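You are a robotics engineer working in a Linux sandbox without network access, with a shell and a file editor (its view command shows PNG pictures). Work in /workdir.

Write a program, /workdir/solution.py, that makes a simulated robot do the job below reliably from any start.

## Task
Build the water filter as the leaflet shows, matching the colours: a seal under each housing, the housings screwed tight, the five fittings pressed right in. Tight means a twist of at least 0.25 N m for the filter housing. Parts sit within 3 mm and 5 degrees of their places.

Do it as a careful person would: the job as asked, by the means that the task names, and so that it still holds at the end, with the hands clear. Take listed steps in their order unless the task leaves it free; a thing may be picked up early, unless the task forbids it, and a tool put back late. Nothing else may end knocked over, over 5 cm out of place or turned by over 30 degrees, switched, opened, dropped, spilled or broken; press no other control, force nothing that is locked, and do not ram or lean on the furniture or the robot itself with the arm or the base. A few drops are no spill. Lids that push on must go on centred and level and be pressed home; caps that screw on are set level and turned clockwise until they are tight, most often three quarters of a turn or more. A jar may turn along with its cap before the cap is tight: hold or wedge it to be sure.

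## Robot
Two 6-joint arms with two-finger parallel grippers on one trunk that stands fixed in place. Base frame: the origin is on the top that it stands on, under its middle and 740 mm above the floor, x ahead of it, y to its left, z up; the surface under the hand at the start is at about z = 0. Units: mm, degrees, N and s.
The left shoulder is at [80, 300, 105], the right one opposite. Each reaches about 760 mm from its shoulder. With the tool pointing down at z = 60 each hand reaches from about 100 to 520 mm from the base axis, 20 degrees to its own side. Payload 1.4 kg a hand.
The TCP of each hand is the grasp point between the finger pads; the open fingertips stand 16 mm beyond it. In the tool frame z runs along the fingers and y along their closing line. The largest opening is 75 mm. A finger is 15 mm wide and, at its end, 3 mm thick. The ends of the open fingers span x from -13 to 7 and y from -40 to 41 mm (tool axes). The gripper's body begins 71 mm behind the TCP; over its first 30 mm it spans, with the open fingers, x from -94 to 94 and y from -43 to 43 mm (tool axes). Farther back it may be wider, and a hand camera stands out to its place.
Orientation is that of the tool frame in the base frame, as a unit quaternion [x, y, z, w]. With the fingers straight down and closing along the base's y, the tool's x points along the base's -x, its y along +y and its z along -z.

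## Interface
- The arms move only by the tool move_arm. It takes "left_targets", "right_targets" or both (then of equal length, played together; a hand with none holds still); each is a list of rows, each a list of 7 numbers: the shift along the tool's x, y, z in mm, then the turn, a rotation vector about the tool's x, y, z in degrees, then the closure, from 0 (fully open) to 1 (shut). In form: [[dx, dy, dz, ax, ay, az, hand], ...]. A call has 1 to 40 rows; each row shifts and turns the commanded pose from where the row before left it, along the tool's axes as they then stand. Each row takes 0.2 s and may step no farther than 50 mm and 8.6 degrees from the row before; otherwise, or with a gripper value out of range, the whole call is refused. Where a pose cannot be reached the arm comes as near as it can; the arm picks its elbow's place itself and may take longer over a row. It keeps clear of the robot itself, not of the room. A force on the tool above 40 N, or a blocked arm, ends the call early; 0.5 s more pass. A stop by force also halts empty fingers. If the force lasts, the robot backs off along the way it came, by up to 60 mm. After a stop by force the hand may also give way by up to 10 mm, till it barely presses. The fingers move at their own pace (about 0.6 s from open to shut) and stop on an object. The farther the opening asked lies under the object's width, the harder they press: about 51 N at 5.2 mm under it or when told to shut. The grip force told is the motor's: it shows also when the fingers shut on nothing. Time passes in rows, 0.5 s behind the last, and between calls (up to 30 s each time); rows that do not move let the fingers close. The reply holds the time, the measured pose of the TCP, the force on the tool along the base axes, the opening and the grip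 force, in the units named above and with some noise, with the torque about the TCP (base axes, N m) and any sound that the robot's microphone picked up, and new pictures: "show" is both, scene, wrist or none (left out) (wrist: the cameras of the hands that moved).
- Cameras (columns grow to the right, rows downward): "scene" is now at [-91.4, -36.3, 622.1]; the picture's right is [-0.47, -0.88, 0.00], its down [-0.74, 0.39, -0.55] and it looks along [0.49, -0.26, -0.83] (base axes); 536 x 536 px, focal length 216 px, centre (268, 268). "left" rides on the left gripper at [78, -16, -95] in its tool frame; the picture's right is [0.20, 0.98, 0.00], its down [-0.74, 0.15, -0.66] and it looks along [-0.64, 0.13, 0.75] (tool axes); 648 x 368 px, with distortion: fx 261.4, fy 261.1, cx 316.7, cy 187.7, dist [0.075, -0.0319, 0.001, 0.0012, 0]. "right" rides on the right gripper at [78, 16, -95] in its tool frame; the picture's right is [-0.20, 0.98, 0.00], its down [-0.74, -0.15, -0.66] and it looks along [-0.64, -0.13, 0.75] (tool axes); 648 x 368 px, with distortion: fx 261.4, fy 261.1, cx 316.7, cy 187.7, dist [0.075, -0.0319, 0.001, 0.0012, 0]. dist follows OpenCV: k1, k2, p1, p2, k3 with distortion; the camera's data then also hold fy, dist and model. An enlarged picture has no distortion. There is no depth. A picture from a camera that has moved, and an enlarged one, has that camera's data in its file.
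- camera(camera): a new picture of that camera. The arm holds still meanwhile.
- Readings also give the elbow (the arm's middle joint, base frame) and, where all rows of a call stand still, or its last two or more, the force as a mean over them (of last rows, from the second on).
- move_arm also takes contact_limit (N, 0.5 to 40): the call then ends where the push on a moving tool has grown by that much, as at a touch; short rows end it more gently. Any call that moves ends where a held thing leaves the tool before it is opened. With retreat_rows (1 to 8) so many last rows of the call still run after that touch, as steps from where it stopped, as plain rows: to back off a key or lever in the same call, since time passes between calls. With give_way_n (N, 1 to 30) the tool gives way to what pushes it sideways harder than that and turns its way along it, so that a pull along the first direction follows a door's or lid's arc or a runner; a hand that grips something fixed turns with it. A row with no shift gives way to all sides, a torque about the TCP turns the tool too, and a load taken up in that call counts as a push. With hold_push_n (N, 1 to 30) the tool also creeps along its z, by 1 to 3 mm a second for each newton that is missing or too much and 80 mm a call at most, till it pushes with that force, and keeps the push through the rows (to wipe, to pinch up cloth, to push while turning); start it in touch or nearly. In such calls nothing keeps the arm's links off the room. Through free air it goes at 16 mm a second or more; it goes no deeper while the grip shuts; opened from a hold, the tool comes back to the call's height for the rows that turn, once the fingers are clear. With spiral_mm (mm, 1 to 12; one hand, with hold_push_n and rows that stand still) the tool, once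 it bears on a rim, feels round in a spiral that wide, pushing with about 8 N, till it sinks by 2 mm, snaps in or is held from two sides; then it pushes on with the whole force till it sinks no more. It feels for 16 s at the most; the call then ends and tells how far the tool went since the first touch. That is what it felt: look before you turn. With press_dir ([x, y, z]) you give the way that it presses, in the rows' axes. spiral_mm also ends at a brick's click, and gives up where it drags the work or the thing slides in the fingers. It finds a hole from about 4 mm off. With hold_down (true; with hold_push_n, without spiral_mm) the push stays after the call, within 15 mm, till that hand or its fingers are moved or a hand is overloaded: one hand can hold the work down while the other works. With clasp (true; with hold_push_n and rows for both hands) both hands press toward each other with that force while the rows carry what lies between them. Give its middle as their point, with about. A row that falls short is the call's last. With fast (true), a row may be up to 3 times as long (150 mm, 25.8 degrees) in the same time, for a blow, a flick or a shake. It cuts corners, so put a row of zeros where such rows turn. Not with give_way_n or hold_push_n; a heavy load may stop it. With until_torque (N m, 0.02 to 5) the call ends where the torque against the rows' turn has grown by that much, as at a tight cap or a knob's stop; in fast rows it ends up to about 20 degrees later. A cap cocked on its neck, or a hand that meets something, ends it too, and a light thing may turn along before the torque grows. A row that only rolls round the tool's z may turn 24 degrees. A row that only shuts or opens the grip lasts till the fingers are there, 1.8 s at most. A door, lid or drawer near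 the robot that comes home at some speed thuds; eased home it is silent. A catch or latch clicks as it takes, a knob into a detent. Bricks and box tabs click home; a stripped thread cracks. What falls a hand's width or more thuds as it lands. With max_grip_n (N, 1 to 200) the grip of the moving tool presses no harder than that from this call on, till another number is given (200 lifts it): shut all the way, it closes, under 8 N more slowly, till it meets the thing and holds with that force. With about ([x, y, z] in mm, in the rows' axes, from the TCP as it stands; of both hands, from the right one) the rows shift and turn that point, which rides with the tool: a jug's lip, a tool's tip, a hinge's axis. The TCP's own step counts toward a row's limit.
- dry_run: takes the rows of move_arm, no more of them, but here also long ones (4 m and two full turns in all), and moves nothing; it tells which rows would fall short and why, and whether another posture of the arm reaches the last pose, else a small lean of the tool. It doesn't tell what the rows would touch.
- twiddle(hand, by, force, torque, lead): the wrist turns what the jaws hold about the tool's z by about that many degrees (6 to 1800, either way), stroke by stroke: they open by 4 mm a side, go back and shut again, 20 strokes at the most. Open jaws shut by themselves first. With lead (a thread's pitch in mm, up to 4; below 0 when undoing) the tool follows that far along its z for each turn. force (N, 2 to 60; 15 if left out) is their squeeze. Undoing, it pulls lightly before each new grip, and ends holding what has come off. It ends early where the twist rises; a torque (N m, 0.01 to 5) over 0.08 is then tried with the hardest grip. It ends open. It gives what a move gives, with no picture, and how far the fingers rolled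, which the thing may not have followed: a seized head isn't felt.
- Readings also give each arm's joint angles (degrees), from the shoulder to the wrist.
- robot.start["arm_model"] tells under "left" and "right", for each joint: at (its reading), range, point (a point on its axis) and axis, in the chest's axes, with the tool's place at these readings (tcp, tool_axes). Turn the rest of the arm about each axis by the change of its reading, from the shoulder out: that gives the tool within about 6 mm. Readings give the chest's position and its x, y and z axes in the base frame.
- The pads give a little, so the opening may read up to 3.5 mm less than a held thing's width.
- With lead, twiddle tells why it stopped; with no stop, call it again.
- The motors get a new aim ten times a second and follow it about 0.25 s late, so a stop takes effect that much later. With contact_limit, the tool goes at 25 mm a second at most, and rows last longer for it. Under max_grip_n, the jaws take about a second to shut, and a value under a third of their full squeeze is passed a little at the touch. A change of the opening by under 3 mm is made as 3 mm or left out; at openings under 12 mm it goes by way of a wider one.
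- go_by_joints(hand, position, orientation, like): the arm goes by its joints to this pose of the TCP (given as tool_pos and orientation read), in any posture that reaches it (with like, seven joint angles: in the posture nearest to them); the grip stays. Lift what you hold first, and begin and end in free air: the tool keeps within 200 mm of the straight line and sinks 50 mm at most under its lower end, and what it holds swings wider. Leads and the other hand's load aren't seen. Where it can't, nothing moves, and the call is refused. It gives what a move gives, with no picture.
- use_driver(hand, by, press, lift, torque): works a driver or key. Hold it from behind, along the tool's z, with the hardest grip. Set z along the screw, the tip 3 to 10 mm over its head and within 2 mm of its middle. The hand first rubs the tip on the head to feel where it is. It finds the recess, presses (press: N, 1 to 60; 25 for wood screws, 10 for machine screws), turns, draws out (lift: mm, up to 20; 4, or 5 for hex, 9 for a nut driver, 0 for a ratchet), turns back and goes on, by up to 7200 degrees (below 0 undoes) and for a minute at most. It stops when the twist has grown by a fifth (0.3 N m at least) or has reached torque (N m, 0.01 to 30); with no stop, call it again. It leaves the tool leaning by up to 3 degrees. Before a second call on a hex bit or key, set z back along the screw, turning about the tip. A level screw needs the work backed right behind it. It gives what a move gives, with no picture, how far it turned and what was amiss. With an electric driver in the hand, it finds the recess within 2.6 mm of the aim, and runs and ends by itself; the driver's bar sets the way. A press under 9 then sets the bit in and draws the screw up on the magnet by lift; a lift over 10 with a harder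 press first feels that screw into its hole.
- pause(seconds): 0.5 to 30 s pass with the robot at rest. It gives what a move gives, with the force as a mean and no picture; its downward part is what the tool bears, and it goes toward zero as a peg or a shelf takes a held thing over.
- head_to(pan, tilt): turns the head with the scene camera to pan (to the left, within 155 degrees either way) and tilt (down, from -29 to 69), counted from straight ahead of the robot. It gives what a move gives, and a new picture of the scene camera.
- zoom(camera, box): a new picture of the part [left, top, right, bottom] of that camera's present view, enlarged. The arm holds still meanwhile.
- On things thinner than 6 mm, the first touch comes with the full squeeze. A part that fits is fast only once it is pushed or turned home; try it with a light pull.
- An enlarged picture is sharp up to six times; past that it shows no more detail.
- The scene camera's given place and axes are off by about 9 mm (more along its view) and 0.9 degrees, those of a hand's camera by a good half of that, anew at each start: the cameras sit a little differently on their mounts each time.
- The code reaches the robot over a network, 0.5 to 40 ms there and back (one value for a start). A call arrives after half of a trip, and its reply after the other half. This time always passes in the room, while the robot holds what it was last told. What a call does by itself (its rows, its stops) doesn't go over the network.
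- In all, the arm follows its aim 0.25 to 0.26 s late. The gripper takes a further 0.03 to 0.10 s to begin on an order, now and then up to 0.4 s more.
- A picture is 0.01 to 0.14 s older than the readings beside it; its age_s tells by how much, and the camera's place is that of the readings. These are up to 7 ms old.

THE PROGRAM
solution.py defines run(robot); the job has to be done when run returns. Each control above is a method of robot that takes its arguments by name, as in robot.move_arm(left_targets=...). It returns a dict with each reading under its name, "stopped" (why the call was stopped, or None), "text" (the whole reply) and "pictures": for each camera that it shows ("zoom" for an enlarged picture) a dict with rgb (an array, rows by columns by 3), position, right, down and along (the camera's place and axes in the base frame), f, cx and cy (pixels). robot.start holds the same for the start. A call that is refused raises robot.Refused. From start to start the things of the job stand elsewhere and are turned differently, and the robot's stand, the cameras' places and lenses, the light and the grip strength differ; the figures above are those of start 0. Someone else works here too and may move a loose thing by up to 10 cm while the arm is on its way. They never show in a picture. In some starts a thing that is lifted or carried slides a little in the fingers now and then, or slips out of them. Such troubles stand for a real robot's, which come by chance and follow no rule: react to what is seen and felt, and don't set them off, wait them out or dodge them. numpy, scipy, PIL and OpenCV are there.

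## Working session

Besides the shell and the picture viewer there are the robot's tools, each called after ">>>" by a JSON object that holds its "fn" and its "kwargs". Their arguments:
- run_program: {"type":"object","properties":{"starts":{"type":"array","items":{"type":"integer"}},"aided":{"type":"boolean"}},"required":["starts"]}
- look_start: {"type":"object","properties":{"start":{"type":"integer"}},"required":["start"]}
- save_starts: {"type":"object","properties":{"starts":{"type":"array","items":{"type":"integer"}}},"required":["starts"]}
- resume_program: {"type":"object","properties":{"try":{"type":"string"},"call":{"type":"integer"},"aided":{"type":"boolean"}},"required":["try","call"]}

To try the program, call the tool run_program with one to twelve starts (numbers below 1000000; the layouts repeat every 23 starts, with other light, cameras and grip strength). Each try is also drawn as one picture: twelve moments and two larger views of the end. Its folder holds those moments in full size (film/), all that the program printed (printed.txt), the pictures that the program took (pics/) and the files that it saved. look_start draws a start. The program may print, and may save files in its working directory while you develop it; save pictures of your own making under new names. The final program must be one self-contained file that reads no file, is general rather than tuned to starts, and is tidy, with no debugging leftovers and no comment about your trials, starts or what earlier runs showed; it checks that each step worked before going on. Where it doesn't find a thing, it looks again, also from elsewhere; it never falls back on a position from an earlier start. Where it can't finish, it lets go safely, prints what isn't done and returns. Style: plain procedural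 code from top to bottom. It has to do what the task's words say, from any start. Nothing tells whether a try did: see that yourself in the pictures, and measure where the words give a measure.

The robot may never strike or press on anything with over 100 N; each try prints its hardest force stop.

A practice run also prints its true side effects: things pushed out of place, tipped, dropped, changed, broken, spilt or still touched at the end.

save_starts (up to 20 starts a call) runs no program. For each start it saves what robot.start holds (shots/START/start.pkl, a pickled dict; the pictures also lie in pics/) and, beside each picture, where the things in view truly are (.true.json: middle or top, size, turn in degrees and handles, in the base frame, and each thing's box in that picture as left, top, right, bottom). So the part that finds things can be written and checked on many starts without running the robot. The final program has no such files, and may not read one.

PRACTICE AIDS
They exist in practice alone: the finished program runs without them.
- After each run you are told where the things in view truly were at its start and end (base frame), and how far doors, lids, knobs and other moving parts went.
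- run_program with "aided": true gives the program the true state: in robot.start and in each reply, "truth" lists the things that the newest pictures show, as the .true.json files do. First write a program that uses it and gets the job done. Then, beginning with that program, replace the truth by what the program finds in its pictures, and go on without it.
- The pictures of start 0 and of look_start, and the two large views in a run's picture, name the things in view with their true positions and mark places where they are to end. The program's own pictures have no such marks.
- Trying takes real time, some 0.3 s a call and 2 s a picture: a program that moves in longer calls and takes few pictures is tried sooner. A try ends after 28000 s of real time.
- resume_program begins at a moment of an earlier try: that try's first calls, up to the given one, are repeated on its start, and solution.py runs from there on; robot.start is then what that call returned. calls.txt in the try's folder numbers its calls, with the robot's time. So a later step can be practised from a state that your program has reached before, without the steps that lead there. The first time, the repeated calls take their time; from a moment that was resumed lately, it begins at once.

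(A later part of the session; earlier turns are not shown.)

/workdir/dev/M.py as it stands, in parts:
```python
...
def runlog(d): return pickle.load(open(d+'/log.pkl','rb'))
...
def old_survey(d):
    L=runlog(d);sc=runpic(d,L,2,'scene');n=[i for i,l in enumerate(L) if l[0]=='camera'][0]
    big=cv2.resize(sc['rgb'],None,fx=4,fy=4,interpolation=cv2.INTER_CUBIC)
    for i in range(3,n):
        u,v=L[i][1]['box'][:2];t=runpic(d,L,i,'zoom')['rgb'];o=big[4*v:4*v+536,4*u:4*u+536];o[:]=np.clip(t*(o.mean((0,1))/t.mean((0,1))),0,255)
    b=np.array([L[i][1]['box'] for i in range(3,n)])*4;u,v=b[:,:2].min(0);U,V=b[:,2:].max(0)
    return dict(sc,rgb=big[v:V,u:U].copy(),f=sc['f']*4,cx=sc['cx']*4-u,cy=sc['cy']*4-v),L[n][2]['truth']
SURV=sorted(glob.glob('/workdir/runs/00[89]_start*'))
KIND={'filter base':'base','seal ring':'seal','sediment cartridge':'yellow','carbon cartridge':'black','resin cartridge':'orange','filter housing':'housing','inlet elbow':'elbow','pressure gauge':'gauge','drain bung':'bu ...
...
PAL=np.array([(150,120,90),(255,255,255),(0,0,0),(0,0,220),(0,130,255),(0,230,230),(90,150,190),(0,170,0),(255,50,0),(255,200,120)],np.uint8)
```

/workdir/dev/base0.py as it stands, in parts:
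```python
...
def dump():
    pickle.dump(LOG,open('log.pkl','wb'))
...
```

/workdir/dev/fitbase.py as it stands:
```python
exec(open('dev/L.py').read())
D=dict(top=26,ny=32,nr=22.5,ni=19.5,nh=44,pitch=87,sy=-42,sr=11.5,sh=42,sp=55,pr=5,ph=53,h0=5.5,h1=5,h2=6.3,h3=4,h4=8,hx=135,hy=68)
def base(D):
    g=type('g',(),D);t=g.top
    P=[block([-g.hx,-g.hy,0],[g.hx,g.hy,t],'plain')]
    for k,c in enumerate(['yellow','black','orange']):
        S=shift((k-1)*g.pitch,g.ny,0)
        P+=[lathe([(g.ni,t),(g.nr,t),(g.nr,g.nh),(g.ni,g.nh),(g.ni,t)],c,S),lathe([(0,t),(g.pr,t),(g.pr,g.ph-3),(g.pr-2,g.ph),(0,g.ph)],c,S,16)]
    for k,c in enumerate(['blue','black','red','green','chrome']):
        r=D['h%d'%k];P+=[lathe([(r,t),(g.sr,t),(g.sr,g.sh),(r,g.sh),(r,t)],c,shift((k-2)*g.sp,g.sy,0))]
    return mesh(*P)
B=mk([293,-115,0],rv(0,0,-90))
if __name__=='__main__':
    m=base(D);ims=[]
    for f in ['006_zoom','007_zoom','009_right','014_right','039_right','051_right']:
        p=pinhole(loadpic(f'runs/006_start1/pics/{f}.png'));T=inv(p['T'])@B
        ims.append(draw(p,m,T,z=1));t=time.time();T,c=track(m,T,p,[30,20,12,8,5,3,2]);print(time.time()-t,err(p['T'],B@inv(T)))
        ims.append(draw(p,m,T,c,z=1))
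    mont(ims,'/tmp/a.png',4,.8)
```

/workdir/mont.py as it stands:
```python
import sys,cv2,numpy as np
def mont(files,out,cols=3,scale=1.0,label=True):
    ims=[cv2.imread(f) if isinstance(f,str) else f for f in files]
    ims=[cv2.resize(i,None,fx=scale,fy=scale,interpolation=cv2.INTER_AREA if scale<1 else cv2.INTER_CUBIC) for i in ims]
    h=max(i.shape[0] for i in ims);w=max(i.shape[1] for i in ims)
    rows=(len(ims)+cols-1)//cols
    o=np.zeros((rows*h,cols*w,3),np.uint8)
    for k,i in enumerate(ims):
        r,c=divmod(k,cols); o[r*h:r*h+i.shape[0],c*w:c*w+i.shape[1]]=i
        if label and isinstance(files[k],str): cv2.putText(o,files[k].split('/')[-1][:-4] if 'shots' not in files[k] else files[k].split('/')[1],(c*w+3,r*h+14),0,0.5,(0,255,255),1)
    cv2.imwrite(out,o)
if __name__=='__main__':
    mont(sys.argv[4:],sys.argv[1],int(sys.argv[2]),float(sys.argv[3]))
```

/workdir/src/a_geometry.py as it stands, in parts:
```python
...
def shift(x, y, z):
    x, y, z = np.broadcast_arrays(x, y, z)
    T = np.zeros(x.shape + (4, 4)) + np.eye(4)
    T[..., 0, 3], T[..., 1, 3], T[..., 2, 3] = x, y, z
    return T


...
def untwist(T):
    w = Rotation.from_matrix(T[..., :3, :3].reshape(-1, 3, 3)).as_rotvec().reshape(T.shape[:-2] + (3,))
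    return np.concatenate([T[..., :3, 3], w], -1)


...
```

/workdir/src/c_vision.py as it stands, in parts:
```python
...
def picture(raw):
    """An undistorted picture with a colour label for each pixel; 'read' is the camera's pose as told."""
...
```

```bash
cd /workdir; cat dev/armfit.py dev/base0.py dev/kin0.py; cat solution.py; cat shots/0/pics/000_scene.true.json 2>/dev/null | head -c 3500; ls shots/0 shots/0/pics runs
```

```text
__name__='x'
exec(open('dev/fitbase.py').read())
from scipy.optimize import least_squares
D,V=pickle.load(open('/tmp/bv2.pkl','rb'));m=base(D)
L=pickle.load(open('runs/006_start1/log.pkl','rb'))
MASS=[(1,1.5,[0,0,130]),(2,1.0,[120,0,50]),(3,.45,[50,0,30]),(4,.4,[20,0,0]),(5,.7,[80,0,-20])]
def grav(h,q):
    F=frames(h,q);t=np.zeros(6)
    for k,ms,c in MASS:
        P=apply(F[k],np.array(c,float))
        for i in range(k+1): t[i]+=np.cross(P-F[i][:3,3],[0,0,-9.81e-3*ms])@F[i][:3,AX[i]]
    return t
for h in ['right']:
  O=[]
  for p,T in V:
    if h not in p['file']: continue
    k=[i for i,l in enumerate(L) if h in l[2].get('pictures',{}) and np.allclose(l[2]['pictures'][h]['position'],p['position'])][0]
    ST.update(L[k][2]);Tt=pose(h);E=inv(Tt)@p['T']
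    ST.update(L[k-1][2]);q0=ik(h,pose(h))[0]
    T,c=track(m,T,p,[2,1.5]);J=jac(p,T,c['P'],c['n']);H=(J.T*c['W'])@J/.5**2/4
    O.append([p,T,E,q0,np.linalg.cholesky(H).T])
  E=np.mean([o[2] for o in O],0);E[:3,:3]=Rot.from_matrix(E[:3,:3]).as_matrix();print(np.round(E,4))
  for o in O:
    q=ik(h,o[0]['T']@inv(E))[0];o+=[q,grav(h,q),np.sign(q-o[3])]
  def pred(x,o):
    q,t,s=o[5:8]
    return fk(h,q+x[12:18]+x[18:24]*t+x[24:30]*s+x[30:36]*np.tanh(t/.05)+x[36:42]*q)@E@twist(x[6:12])
  for name,use in [('none',[]),('off',[2]),('off+comp',[2,3]),('off+comp+dir',[2,3,4]),('off+comp+gsign',[2,3,5]),('off+comp+gain',[2,3,6]),('all',[2,3,4,5,6])]:
    sig=np.r_[[1,1,.3,.002,.002,.01],[4,4,4,.01,.01,.01],[.03]*6,[.005,.005,.005,.02,.05,.05],[.01]*12,[.02]*6]
    for k in range(2,7):
        if k not in use: sig[6*k:6*k+6]=1e-7
    def res(y):
        x=y*sig;Bx=B@twist(x[:6])
        return np.r_[np.concatenate([o[4]@untwist(inv(o[1])@inv(pred(x,o))@Bx) for o in O]),y]
    s=least_squares(res,np.zeros(42),loss='soft_l1');x=s.x*sig
    e=np.array([untwist(inv(pred(x,o)@inv(E))@B@twist(x[:6])@inv(o[1])@inv(E)) for o in O])
    print(name,round(s.cost,1),'tool err med',np.median(abs(e[:,:3]),0),np.degrees(np.median(abs(e[:,3:]),0)))
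    print('  base',x[:3],np.degrees(x[3:6]),'eye',x[6:9],np.degrees(x[9:12]))
    for k in use: print('  ',k,np.degrees(x[6*k:6*k+6]))
  print(np.c_[e[:,:3],np.degrees(e[:,3:]),[o[6] for o in O]])
import numpy as np, cv2, json, pickle, time, os
from scipy.spatial.transform import Rotation as Rot
LOG=[]
ST={}
def call(robot,name,**kw):
    t=time.time()
    r=getattr(robot,name)(**kw)
    q={k:v for k,v in r.items() if k!='pictures'}
    q['pictures']={c:{k:v for k,v in p.items() if k!='rgb'} for c,p in r.get('pictures',{}).items()}
    LOG.append((name,kw,q,time.time()-t))
    for k,v in r.items():
        if k.startswith(('left','right')): ST[k]=v
    return r
def dump():
    pickle.dump(LOG,open('log.pkl','wb'))
def pose(h):
    T=np.eye(4);T[:3,:3]=Rot.from_quat(ST[h+'_orientation']).as_matrix();T[:3,3]=ST[h+'_tool_pos'];return T
def mk(p,R):
    T=np.eye(4);T[:3,:3]=R;T[:3,3]=p;return T
DOWN=np.diag([-1.,1,-1])
def rv(*a): return Rot.from_rotvec(np.radians(a)).as_matrix()
def rows_to(A,B,g,mm=30,dg=7):
    d=B[:3,3]-A[:3,3];w=Rot.from_matrix(A[:3,:3].T@B[:3,:3]).as_rotvec()
    n=max(1,int(np.ceil(max(np.linalg.norm(d)/mm,np.degrees(np.linalg.norm(w))/dg))))
    rows=[]
    for i in range(n):
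        R=A[:3,:3]@Rot.from_rotvec(w*i/n).as_matrix()
        rows.append([*map(float,R.T@d/n),*map(float,np.degrees(w/n)),g])
    return rows
def err(A,B):
    return np.round(B[:3,3]-A[:3,3],1),np.round(np.degrees(Rot.from_matrix(B[:3,:3]@A[:3,:3].T).as_rotvec()),2)
def rotv(v):
    return Rot.from_rotvec(v).as_matrix()
def axis_rot(k,a):
    a=np.asarray(a,float);T=np.zeros(a.shape+(4,4));c,s=np.cos(a),np.sin(a);i,j=(k+1)%3,(k+2)%3
    T[...,k,k]=1;T[...,3,3]=1;T[...,i,i]=c;T[...,j,j]=c;T[...,i,j]=-s;T[...,j,i]=s
    return T
def shift(*p):
    T=np.eye(4);T[:3,3]=p;return T
SIDE={'right':1,'left':-1}
AX=[2,1,1,1,2,0]
LINK=[None,shift(20,0,105),shift(0,0,264),shift(245,0,60),shift(74,0,0),shift(0,0,0)]
TOOL=np.array([[0,0,1,166.3],[0,1,0,0],[-1,0,0,-44],[0,0,0,1.]])
def frames(h,q):
    q=np.asarray(q,float);T=shift(60,-300*SIDE[h],0);out=[]
    for i in range(6):
        if i: T=T@LINK[i]
        T=T@axis_rot(AX[i],q[...,i]);out.append(T)
    return out+[T@TOOL]
def fk(h,q): return frames(h,q)[-1]
def joints(h,r):
    s=SIDE[h];return np.radians([s*r[0],r[1],r[3]-90,r[4],-s*(r[5]-90),s*r[6]])
def limits(h):
    return np.radians([[-148,-88,-88,-88,-88,-118] if h=='right' else [-173,-88,-88,-88,-88,-118],[173,118,85,88,88,118] if h=='right' else [148,118,85,88,88,118]])
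def ik(h,T):
    x,z=T[...,:3,0],T[...,:3,2]
    W=T[...,:3,3]-166.3*z-44*x-[60,-300*SIDE[h],105]
    q1=np.arctan2(W[...,1],W[...,0]);c,s=np.cos(q1),np.sin(q1)
    zr,zn=z[...,0]*c+z[...,1]*s,-z[...,0]*s+z[...,1]*c
    q5=np.arcsin(np.clip(zn,-1,1));pit=np.arctan2(-z[...,2],zr)
    r=np.hypot(W[...,0],W[...,1])-20-74*np.cos(pit);u=W[...,2]+74*np.sin(pit)
    d=np.hypot(r,u);L=np.hypot(245,60)
    ca=(264**2+d*d-L*L)/(2*264*d);cb=(264**2+L*L-d*d)/(2*264*L)
    q2=np.arctan2(r,u)-np.arccos(np.clip(ca,-1,1))
    q3=np.pi/2-np.arccos(np.clip(cb,-1,1))+np.arctan2(60,245)
    q4=(pit-q2-q3+np.pi)%(2*np.pi)-np.pi
    up=np.stack([np.sin(pit)*c,np.sin(pit)*s,np.cos(pit)],-1)
    q6=np.arctan2((T[...,:3,1]*up).sum(-1),-(x*up).sum(-1))
    q=np.stack([q1,q2,q3,q4,q5,q6],-1)
    lo,hi=limits(h)
    room=np.minimum(q-lo,hi-q).min(-1)
    return q,np.where(abs(ca)>1,-1,room)
def jrows(h,C,qs,g):
    rows=[]
    for q in qs:
        B=fk(h,q);D=np.linalg.inv(C)@B;C=B
        rows.append([*map(float,D[:3,3]),*map(float,np.degrees(Rot.from_matrix(D[:3,:3]).as_rotvec())),g])
    return rows,C
def jpath(h,a,b,mm=35,dg=7):
    for n in range(1,200):
        qs=a+(b-a)*np.linspace(0,1,n+1)[:,None];T=fk(h,qs)
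        if np.linalg.norm(np.diff(T[:,:3,3],axis=0),axis=1).max()<mm and np.degrees(Rot.from_matrix(T[1:,:3,:3]@T[:-1,:3,:3].transpose(0,2,1)).magnitude()).max()<dg: return qs[1:]
import numpy as np, cv2, json, pickle, time, os
from scipy.spatial.transform import Rotation as Rot
LOG=[]
ST={}
def call(robot,name,**kw):
    t=time.time()
    r=getattr(robot,name)(**kw)
    q={k:v for k,v in r.items() if k!='pictures'}
    q['pictures']={c:{k:v for k,v in p.items() if k!='rgb'} for c,p in r.get('pictures',{}).items()}
    LOG.append((name,kw,q,time.time()-t))
    for k,v in r.items():
        if k.startswith(('left','right')): ST[k]=v
    return r
def dump():
    pickle.dump(LOG,open('log.pkl','wb'))
def pose(h):
    T=np.eye(4);T[:3,:3]=Rot.from_quat(ST[h+'_orientation']).as_matrix();T[:3,3]=ST[h+'_tool_pos'];return T
def mk(p,R):
    T=np.eye(4);T[:3,:3]=R;T[:3,3]=p;return T
DOWN=np.diag([-1.,1,-1])
def rv(*a): return Rot.from_rotvec(np.radians(a)).as_matrix()
def rows_to(A,B,g,mm=30,dg=7):
    d=B[:3,3]-A[:3,3];w=Rot.from_matrix(A[:3,:3].T@B[:3,:3]).as_rotvec()
    n=max(1,int(np.ceil(max(np.linalg.norm(d)/mm,np.degrees(np.linalg.norm(w))/dg))))
    rows=[]
    for i in range(n):
        R=A[:3,:3]@Rot.from_rotvec(w*i/n).as_matrix()
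        rows.append([*map(float,R.T@d/n),*map(float,np.degrees(w/n)),g])
    return rows
def err(A,B):
    return np.round(B[:3,3]-A[:3,3],1),np.round(np.degrees(Rot.from_matrix(B[:3,:3]@A[:3,:3].T).as_rotvec()),2)
def rotv(v):
    return Rot.from_rotvec(v).as_matrix()
def axis_rot(k,a):
    a=np.asarray(a,float);T=np.zeros(a.shape+(4,4));c,s=np.cos(a),np.sin(a);i,j=(k+1)%3,(k+2)%3
    T[...,k,k]=1;T[...,3,3]=1;T[...,i,i]=c;T[...,j,j]=c;T[...,i,j]=-s;T[...,j,i]=s
    return T
def shift(*p):
    T=np.eye(4);T[:3,3]=p;return T
SIDE={'right':1,'left':-1}
AX=[2,1,1,1,2,0]
LINK=[None,shift(20,0,105),shift(0,0,264),shift(245,0,60),shift(74,0,0),shift(0,0,0)]
TOOL=np.array([[0,0,1,166.3],[0,1,0,0],[-1,0,0,-44],[0,0,0,1.]])
def frames(h,q):
    q=np.asarray(q,float);T=shift(60,-300*SIDE[h],0);out=[]
    for i in range(6):
        if i: T=T@LINK[i]
        T=T@axis_rot(AX[i],q[...,i]);out.append(T)
    return out+[T@TOOL]
def fk(h,q): return frames(h,q)[-1]
def joints(h,r):
    s=SIDE[h];return np.radians([s*r[0],r[1],r[3]-90,r[4],-s*(r[5]-90),s*r[6]])
def limits(h):
    return np.radians([[-148,-88,-88,-88,-88,-118] if h=='right' else [-173,-88,-88,-88,-88,-118],[173,118,85,88,88,118] if h=='right' else [148,118,85,88,88,118]])
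def ik(h,T):
    x,z=T[...,:3,0],T[...,:3,2]
    W=T[...,:3,3]-166.3*z-44*x-[60,-300*SIDE[h],105]
    q1=np.arctan2(W[...,1],W[...,0]);c,s=np.cos(q1),np.sin(q1)
    zr,zn=z[...,0]*c+z[...,1]*s,-z[...,0]*s+z[...,1]*c
    q5=np.arcsin(np.clip(zn,-1,1));pit=np.arctan2(-z[...,2],zr)
    r=np.hypot(W[...,0],W[...,1])-20-74*np.cos(pit);u=W[...,2]+74*np.sin(pit)
    d=np.hypot(r,u);L=np.hypot(245,60)
    ca=(264**2+d*d-L*L)/(2*264*d);cb=(264**2+L*L-d*d)/(2*264*L)
    q2=np.arctan2(r,u)-np.arccos(np.clip(ca,-1,1))
    q3=np.pi/2-np.arccos(np.clip(cb,-1,1))+np.arctan2(60,245)
    q4=(pit-q2-q3+np.pi)%(2*np.pi)-np.pi
    up=np.stack([np.sin(pit)*c,np.sin(pit)*s,np.cos(pit)],-1)
    q6=np.arctan2((T[...,:3,1]*up).sum(-1),-(x*up).sum(-1))
    q=np.stack([q1,q2,q3,q4,q5,q6],-1)
    lo,hi=limits(h)
    room=np.minimum(q-lo,hi-q).min(-1)
    return q,np.where(abs(ca)>1,-1,room)
def jrows(h,C,qs,g):
    rows=[]
    for q in qs:
        B=fk(h,q);D=np.linalg.inv(C)@B;C=B
        rows.append([*map(float,D[:3,3]),*map(float,np.degrees(Rot.from_matrix(D[:3,:3]).as_rotvec())),g])
    return rows,C
def jpath(h,a,b,mm=35,dg=7):
    for n in range(1,200):
        qs=a+(b-a)*np.linspace(0,1,n+1)[:,None];T=fk(h,qs)
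        if np.linalg.norm(np.diff(T[:,:3,3],axis=0),axis=1).max()<mm and np.degrees(Rot.from_matrix(T[1:,:3,:3]@T[:-1,:3,:3].transpose(0,2,1)).magnitude()).max()<dg: return qs[1:]
def run(robot):
    ST.update(robot.start); LOG.append(('start',{},{k:v for k,v in robot.start.items() if k!='pictures'},0))
    h='right';C=pose(h);q=ik(h,C)[0];R=[]
    def go(b,tag,g=1,still=0,**kw):
        nonlocal C,q
        rows,C=jrows(h,C,jpath(h,q,b),g);q=b;rows+=[[0]*6+[g]]*still
        r=call(robot,'move_arm',**{h+'_targets':rows},**kw)
        R.append((tag,b,ik(h,pose(h))[0],pose(h),C,r[h+'_ft_force'],r[h+'_wrist_torque'],r['stopped'],r['time_s']));return r
    q0=ik(h,mk([370,-260,90],rv(0,-30,0)@DOWN))[0]
    go(q0,'s',still=2)
    for s,n in[(1,16),(-1,26),(1,26)]:
        for i in range(n): go(q+np.radians(.1*s),'A')
    for k in range(3):
        r=call(robot,'pause',seconds=1);R.append(('P',q,ik(h,pose(h))[0],pose(h),C,r[h+'_ft_force'],r[h+'_wrist_torque'],r['stopped'],r['time_s']))
    for tag,P,t in[('B',[310,-250],0),('C',[380,-260],-35)]:
        go(ik(h,mk(P+[90],rv(0,t,0)@DOWN))[0],'s')
        for z in list(range(30,10,-3))+list(range(10,-62,-4)):
            r=go(ik(h,mk(P+[z],rv(0,t,0)@DOWN))[0],tag,still=2)
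            if r['stopped'] or r[h+'_ft_force'][2]>33: break
        if r['stopped']: print(r['text'][-600:]);C=pose(h);q=ik(h,C)[0]
        go(ik(h,mk(P+[90],rv(0,t,0)@DOWN))[0],'s')
    pickle.dump(R,open('r.pkl','wb'));dump()
{"time_s": 0.0, "things": [{"name": "filter base", "centre": [293.0, -329.0, 27.0], "size": [270.0, 136.0, 53.0], "yaw": -89.0, "tilt": 0, "foot_top_z": [0.0, 53.0], "box": [248, 226, 309, 282]}, {"name": "seal ring", "centre": [426.0, -228.0, 19.0], "size": [58.0, 58.0, 5.0], "yaw": 90.0, "tilt": 0, "foot_top_z": [16.0, 21.0], "box": [241, 229, 256, 241]}, {"name": "sediment cartridge", "centre": [390.0, -115.0, 48.0], "size": [36.0, 36.0, 95.0], "yaw": 70.0, "tilt": 0, "foot_top_z": [0.0, 95.0], "box": [214, 234, 229, 260]}, {"name": "seal ring", "centre": [426.0, -315.0, 19.0], "size": [58.0, 58.0, 5.0], "yaw": 90.0, "tilt": 0, "foot_top_z": [16.0, 21.0], "box": [262, 221, 277, 233]}, {"name": "carbon cartridge", "centre": [463.0, -138.0, 48.0], "size": [36.0, 36.0, 95.0], "yaw": -157.0, "tilt": 0, "foot_top_z": [0.0, 95.0], "box": [213, 218, 228, 242]}, {"name": "seal ring", "centre": [426.0, -402.0, 19.0], "size": [58.0, 58.0, 5.0], "yaw": 90.0, "tilt": 0, "foot_top_z": [16.0, 21.0], "box": [281, 214, 296, 225]}, {"name": "resin cartridge", "centre": [214.0, -130.0, 48.0], "size": [36.0, 36.0, 95.0], "yaw": -51.0, "tilt": 0, "foot_top_z": [0.0, 95.0], "box": [240, 273, 254, 299]}, {"name": "filter housing", "centre": [68.0, -138.0, 28.0], "size": [57.0, 57.0, 106.0], "yaw": -34.0, "tilt": 90, "foot_top_z": [0.0, 57.0], "box": [260, 308, 284, 352]}, {"name": "filter housing", "centre": [285.0, -32.0, 28.0], "size": [57.0, 57.0, 106.0], "yaw": 89.0, "tilt": 90, "foot_top_z": [0.0, 57.0], "box": [190, 270, 229, 299]}, {"name": "filter housing",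 "centre": [495.0, -49.0, 53.0], "size": [57.0, 57.0, 106.0], "yaw": 114.0, "tilt": 0, "foot_top_z": [0.0, 106.0], "box": [180, 217, 205, 249]}, {"name": "inlet elbow", "centre": [468.0, -449.0, 8.0], "size": [18.0, 33.0, 41.0], "yaw": 57.0, "tilt": 90, "foot_top_z": [-2.0, 19.0], "box": [289, 207, 297, 216]}, {"name": "pressure gauge", "centre": [588.0, -579.0, 19.0], "size": [34.0, 34.0, 37.0], "yaw": -166.0, "tilt": 0, "foot_top_z": [0.0, 37.0]}, {"name": "drain bung", "centre": [501.0, -388.0, 11.0], "size": [21.0, 21.0, 32.0], "yaw": 149.0, "tilt": 90, "foot_top_z": [0.0, 21.0]}, {"name": "tap knob", "centre": [164.0, -310.0, 15.0], "size": [30.0, 30.0, 38.0], "yaw": 177.0, "tilt": 90, "foot_top_z": [0.0, 30.0], "box": [299, 274, 308, 284]}, {"name": "swan spout", "centre": [258.0, -560.0, 75.0], "size": [20.0, 75.0, 136.0], "yaw": -90.0, "tilt": 3, "foot_top_z": [5.0, 145.0], "box": [341, 206, 367, 230]}, {"name": "jet manifold", "centre": [430.0, 300.0, 13.0], "size": [190.0, 18.0, 26.0], "yaw": -90.0, "tilt": 0, "foot_top_z": [0.0, 26.0], "box": [58, 279, 128, 311]}]}runs:
002_start1
004_start1
005_start1
006_start1
007_start1
008_start0
008_start13
008_start2
008_start4
009_start1
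009_start10
009_start12
009_start14
009_start17
009_start19
009_start20
009_start22
009_start3
009_start8
010_start13

shots/0:
pics
start.pkl

shots/0/pics:
000_left.json
000_left.png
000_left.true.json
000_right.json
000_right.png
000_right.true.json
000_scene.json
000_scene.png
000_scene.true.json
```

View /workdir/start0/pics/000_scene.png

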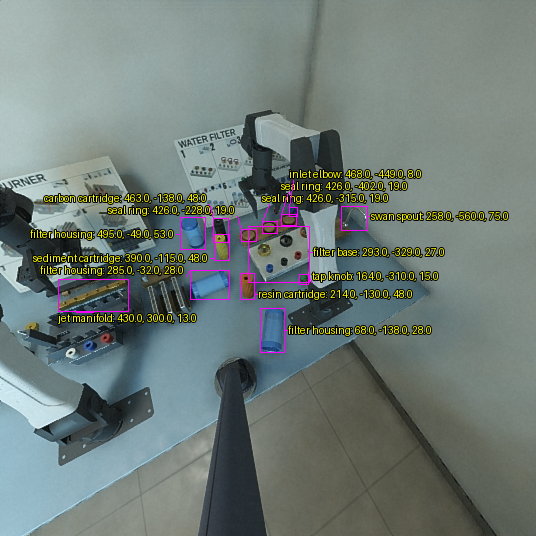

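```bash
cd /workdir; cat dev/truth.py; cat > /tmp/v.py <<'E'
exec(open('dev/M.py').read())
ims=[]
for d in [SURV[0],SURV[4]]:
    raw,tr=old_survey(d);print(d,raw['rgb'].shape,raw['f'])
    ims.append(np.clip(raw['rgb'][...,::-1]*1.3,0,255).astype(np.uint8))
cv2.imwrite('/tmp/a.png',ims[0]);cv2.imwrite('/tmp/b.png',ims[1])
for s in range(23):
    th={}
    for f in glob.glob(f'shots/{s}/pics/*.true.json'):
        for t in json.load(open(f))['things']:
            if t['name'] in KIND: th[(t['name'],tuple(t['centre']))]=t
    o=[]
    for t in th.values():
        k=KIND[t['name']];o.append(f"{k[:3]}({t['centre'][0]:.0f},{t['centre'][1]:.0f}"+(f" y{t['yaw']:.0f}" if k in('base','spout') else '')+(f" t{t['tilt']}" if t['tilt'] else '')+')')
    print(s,' '.join(sorted(o)))
E
timeout 100 python /tmp/v.py
```

```text
import json,glob
def truth(s):
    out=[]
    for f in sorted(glob.glob(f'/workdir/shots/{s}/pics/*.true.json')):
        for t in json.load(open(f))['things']:
            if not any(o['name']==t['name'] and o['centre']==t['centre'] for o in out): out.append(t)
    return out
if __name__=='__main__':
  for s in range(23):
    T=truth(s);o=f'{s:2d} '
    for n,k in [('filter base','B'),('inlet elbow','E'),('drain bung','b'),('tap knob','K'),('gauge','G'),('swan spout','S'),('filter housing','H'),('cartridge','C')]:
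        for t in T:
            if n in t['name']: o+='%s(%d,%d%s) '%(k,t['centre'][0],t['centre'][1],',%d'%t['yaw'] if k=='B' or (k=='H' and t['tilt']==90) else '')
    print(o)
/workdir/runs/008_start0 (1072, 1608, 3) 864.8
/workdir/runs/009_start1 (1608, 2144, 3) 1014.0
0 bas(293,-329 y-89) bla(463,-138) bun(501,-388 t90) elb(468,-449 t90) gau(588,-579) hou(285,-32 t90) hou(495,-49) hou(68,-138 t90) kno(164,-310 t90) ora(214,-130) sea(426,-228) sea(426,-315) sea(426,-402) spo(258,-560 y-90 t3) yel(390,-115)
1 bas(293,-115 y-90) bla(501,-214) bun(514,-5 t90) elb(519,-154 t90) hou(237,186) hou(281,70 t90) hou(449,120 t90) kno(623,-351 t90) ora(510,-76) sea(426,-115) sea(426,-202) sea(426,-28) spo(242,-347 y-99 t3) yel(80,-90)
2 bas(293,-315 y-90) bla(511,-309) bun(176,-519 t90) elb(198,-611 t90) hou(133,-130 t90) hou(286,-32 t90) hou(493,-13 t90) kno(433,-598 t60) ora(515,-100) sea(427,-156) sea(429,-243) sea(432,-330) spo(288,-579 y-83 t3) yel(250,-124)
3 bas(293,-165 y-90) bla(406,-3) bun(350,-469 t90) elb(285,-457 t90) hou(226,73 t90) hou(354,91) hou(491,158 t90) kno(396,-312 t90) ora(487,49) sea(412,-248) sea(414,-161) sea(417,-74) yel(160,-147)
4 bas(284,-103 y89) bla(499,-107) bun(424,-299 t90) elb(505,-200 t90) gau(431,-371) hou(148,107 t90) hou(328,110 t90) hou(445,140 t90) ora(150,-27) sea(415,-212) sea(416,-125) sea(418,-38) spo(133,-378 y-84 t3) yel(545,181)
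5 bas(302,-221 y-89) bla(500,-153) bun(134,-187 t90) elb(362,-510 t90) gau(485,-396) hou(145,2 t90) hou(277,0) hou(412,86 t90) kno(506,-222 t90) ora(280,93) sea(423,-127) sea(424,-214) sea(425,-301) spo(124,-494 y-83 t3) yel(432,-39)
6 bas(300,-82 y-92) bla(137,150) bun(584,-369 t90) elb(512,-207 t90) hou(157,34) hou(299,161 t90) hou(479,109 t90) kno(487,-332 t90) ora(163,-215) sea(428,-216) sea(430,-129) sea(432,-42) spo(213,-375 y-83 t3) yel(176,-150)
7 bas(290,-123 y-89) bla(89,-5) bun(126,-217 t90) elb(486,-290 t90) gau(532,-360) hou(154,157 t90) hou(292,187 t90) hou(425,132 t90) kno(311,-418 t90) ora(330,87) sea(468,-78) sea(468,9) sea(469,-165) spo(232,-358 y-92 t3) yel(151,-32)
8 bas(218,-122 y100) bla(376,60) bun(341,-170 t90) elb(510,-409 t90) gau(358,-422) hou(197,192 t90) hou(313,169 t90) hou(450,110) kno(425,-421 t90) ora(464,203) sea(406,-205) sea(411,-118) sea(416,-32) spo(258,-360 y-90 t3) yel(286,68)
9 bas(293,-165 y-90) bla(478,18) bun(514,-150 t90) elb(207,-339 t90) gau(493,-314) hou(246,99 t90) hou(412,10 t90) hou(428,109) kno(505,-236 t90) ora(135,-63) sea(426,-165) sea(426,-252) sea(426,-78) spo(276,-427 y-99 t3) yel(502,168)
10 bas(307,-318 y-91) bla(190,-273) bun(156,-506 t90) elb(362,-621 t90) gau(536,-610) hou(124,-78 t90) hou(295,-21 t90) hou(474,-24 t90) kno(192,-452 t90) ora(316,-138) sea(441,-420) sea(444,-334) sea(447,-247) spo(258,-560 y-90 t3) yel(127,-211)
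11 bas(273,-119 y86) bla(461,101) bun(498,-179 t90) elb(392,-412 t90) gau(500,-272) hou(109,77 t90) hou(257,160) hou(365,129 t90) kno(559,-389 t90) ora(501,-54) sea(421,-11) sea(421,-185) sea(421,-98) spo(258,-360 y-90 t3) yel(141,-137)
12 bas(298,-150 y-93) bla(265,59) bun(190,-197 t90) elb(426,-429 t90) gau(495,-274) hou(126,-33 t90) hou(430,46 t90) hou(544,155 t90) kno(503,-179 t90) ora(112,-155) sea(426,-165) sea(426,-252) sea(426,-78) yel(506,73)
13 bas(215,-94 y178) bla(494,102) bun(390,-404 t90) elb(322,-409 t90) gau(173,-274) hou(119,154 t90) hou(239,65) hou(501,190 t90) kno(463,-425 t90) ora(324,68) sea(436,-13) sea(438,-100) sea(440,-187) spo(286,-355 y-84 t3) yel(398,71)
14 bas(303,-120 y-88) bla(398,120) bun(149,-208 t90) elb(167,-295 t90) gau(147,-42) hou(262,88 t90) hou(285,179 t90) hou(492,95 t90) kno(238,-311 t90) ora(101,124) sea(449,-57) sea(452,-144) sea(454,-231) spo(270,-362 y-96 t3) yel(511,216)
15 bas(293,-115 y-90) bla(105,-11) bun(185,-122 t90) elb(176,-297 t90) gau(441,-373) hou(261,174 t90) hou(373,93 t90) hou(489,183 t90) kno(502,-257 t90) ora(122,-114) sea(417,-207) sea(423,-120) sea(428,-34) spo(231,-377 y-89 t3) yel(165,54)
16 bas(299,-102 y-87) bla(493,-95) bun(294,-419 t90) elb(497,-256 t90) gau(401,-399) hou(170,162 t90) hou(303,148 t90) hou(494,216 t90) kno(466,-409 t90) ora(440,57) sea(426,-115) sea(426,-202) sea(426,-28) spo(268,-336 y-95 t3) yel(123,-70)
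17 bas(251,-321 y-90) bla(243,-85) bun(506,-437 t90) elb(435,-609 t90) gau(58,-428) hou(120,-129 t90) hou(325,-24) hou(406,-29) kno(516,-576 t90) ora(486,-28) sea(405,-418) sea(406,-244) sea(406,-331) spo(247,-561 y-91 t3) yel(309,-139)
18 bas(302,-126 y-92) bla(158,-59) bun(217,-320 t90) elb(388,-415 t90) gau(503,-76) hou(157,98 t90) hou(331,147 t90) hou(471,137 t90) ora(158,-141) sea(428,12) sea(431,-75) sea(434,-162) spo(296,-357 y-92 t3) yel(160,182)
19 bas(195,-144 y166) bla(387,164) bun(509,-362 t90) elb(192,-312 t90) gau(522,-430) hou(101,103 t90) hou(378,93) hou(497,187 t90) kno(493,-168 t90) ora(300,159) sea(416,-176) sea(417,-2) sea(417,-89) spo(240,-365 y-85 t3) yel(176,22)
20 bas(293,-217 y-92) bla(155,-246) elb(346,-531 t90) gau(503,-197) hou(102,108 t90) hou(335,-11 t90) hou(481,42 t90) kno(457,-506 t90) ora(98,-164) sea(414,-133) sea(419,-220) sea(425,-307) spo(259,-460 y-88 t3) yel(223,31)
21 bas(287,-206 y-87) bla(473,-55) bun(171,-183 t90) elb(494,-529 t90) gau(505,-295) hou(134,83 t90) hou(318,25) hou(451,25 t90) ora(508,-203) sea(426,-128) sea(426,-215) sea(426,-302) spo(206,-496 y-84 t3) yel(106,-177)
22 bas(293,-115 y-90) bla(512,23) bun(494,-111 t90) elb(499,-261 t90) gau(609,-357) hou(144,61 t90) hou(362,106 t90) hou(475,154 t90) kno(413,-408 t90) ora(273,86) sea(426,-115) sea(426,-202) sea(426,-28) spo(258,-360 y-90 t3) yel(138,-73)
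```

View /tmp/b.png

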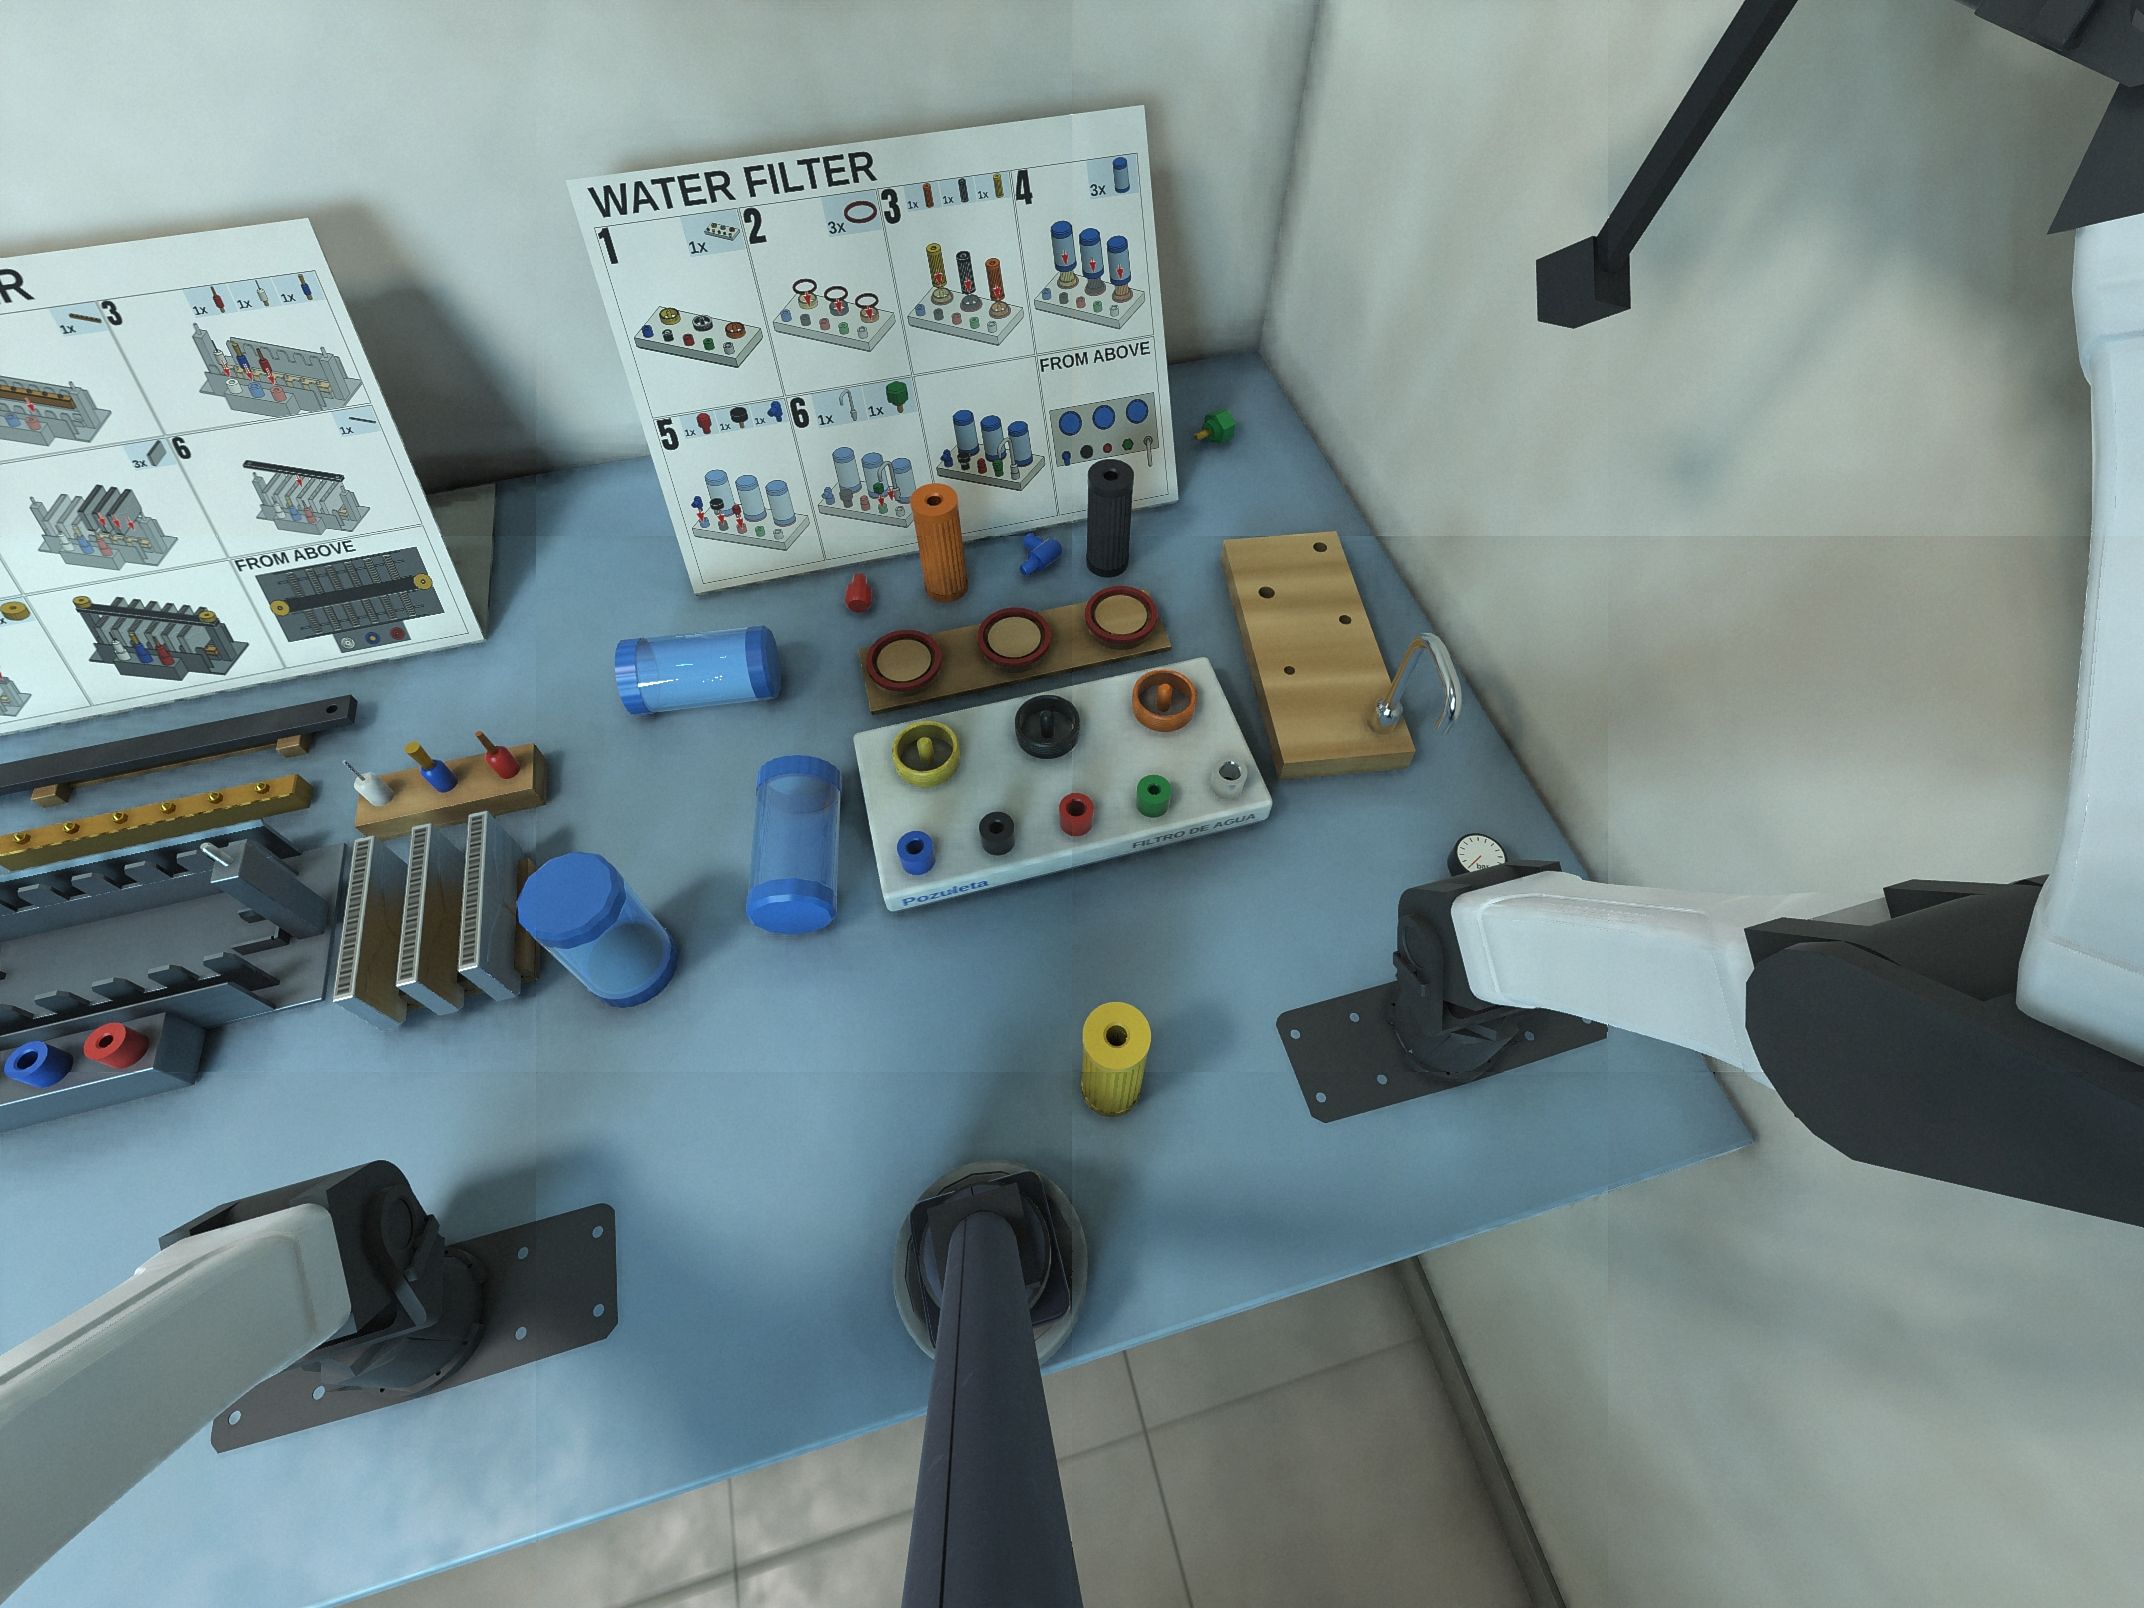

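```bash
cd /workdir; cat > /tmp/v.py <<'E'
exec(open('dev/M.py').read())
ims=[];out=[]
for d in SURV:
    raw,tr=old_survey(d);out.append((d,raw,tr))
    p=picture(raw);ims.append(cv2.resize(PAL[p['label']],(500,375),interpolation=cv2.INTER_AREA))
pickle.dump(out,open('/tmp/surv.pkl','wb'))
ims+=[ims[0]*0]*2
cv2.imwrite('/tmp/a.png',np.vstack([np.hstack(ims[i:i+4]) for i in range(0,16,4)]))
d='runs/006_start1';L=runlog(d)
for l in L[1:60:4]:
    for h,p in l[2].get('pictures',{}).items():
        if h!='right':continue
        T=shift(*l[2][h+'_tool_pos']);T[:3,:3]=Rotation.from_quat(l[2][h+'_orientation']).as_matrix()
        C=shift(*p['position']);C[:3,:3]=Rotation.from_matrix(np.c_[p['right'],p['down'],p['along']]).as_matrix()
        u=untwist(inv(T)@C);print(l[0],u[:3],u[3:]/DEG,p['position'],l[2][h+'_tool_pos'],p.get('age_s'))
print(L[5][2].keys(),L[5][2]['text'])
E
timeout 100 python /tmp/v.py
```

```text
move_arm [ 78.82  16.74 -95.04] [-29.38 -36.15  96.94] [ 151.4 -116.8  323.3] [187.6, -148.6, 208.4] 0.042
move_arm [ 78.61  17.   -94.63] [-29.52 -36.26  96.91] [191.5 -62.6 319.5] [290.7, -52.2, 245.5] 0.034
move_arm [ 76.96  15.53 -94.91] [-29.52 -36.26  96.97] [ 301.5 -260.1  344.9] [337.7, -159.1, 284.4] 0.043
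move_arm [ 77.33  15.27 -95.2 ] [-29.64 -36.28  96.95] [ 310.8 -114.8  368.3] [317.3, -51.4, 262.4] 0.055
move_arm [ 78.96  15.84 -94.74] [-29.5  -36.33  96.82] [ 146.  -217.8  365. ] [251.2, -225.0, 299.1] 0.029
move_arm [ 76.97  16.87 -95.25] [-29.61 -36.28  96.92] [ 155.2 -207.5  245.3] [199.0, -136.6, 154.0] 0.024
move_arm [ 76.74  16.82 -95.52] [-29.5  -36.25  96.97] [ 141.9 -343.8  296. ] [253.3, -299.1, 266.2] 0.053
move_arm [ 78.81  16.89 -95.38] [-29.28 -36.25  96.94] [295.  -10.4 383.6] [377.9, -44.1, 296.5] 0.036
move_arm [ 78.95  15.96 -94.66] [-29.33 -36.26  96.92] [ 283.3 -222.1  343.9] [293.8, -218.6, 220.1] 0.027
move_arm [ 78.92  16.81 -94.68] [-29.6  -36.19  96.92] [ 212.8 -142.4  352.9] [287.7, -133.2, 254.0] 0.054
move_arm [ 77.22  17.25 -95.46] [-29.6  -36.27  96.92] [ 177.1 -193.3  250.8] [252.0, -143.6, 165.4] 0.026
move_arm [ 77.29  15.32 -95.74] [-29.57 -36.36  96.89] [ 305.7 -157.5  264.4] [264.5, -135.7, 149.5] 0.054
dict_keys(['stopped', 'text', '5.96 times; it has an f, cx and cy of its own', 'pictures']) 5.96 times; it has an f, cx and cy of its own
```

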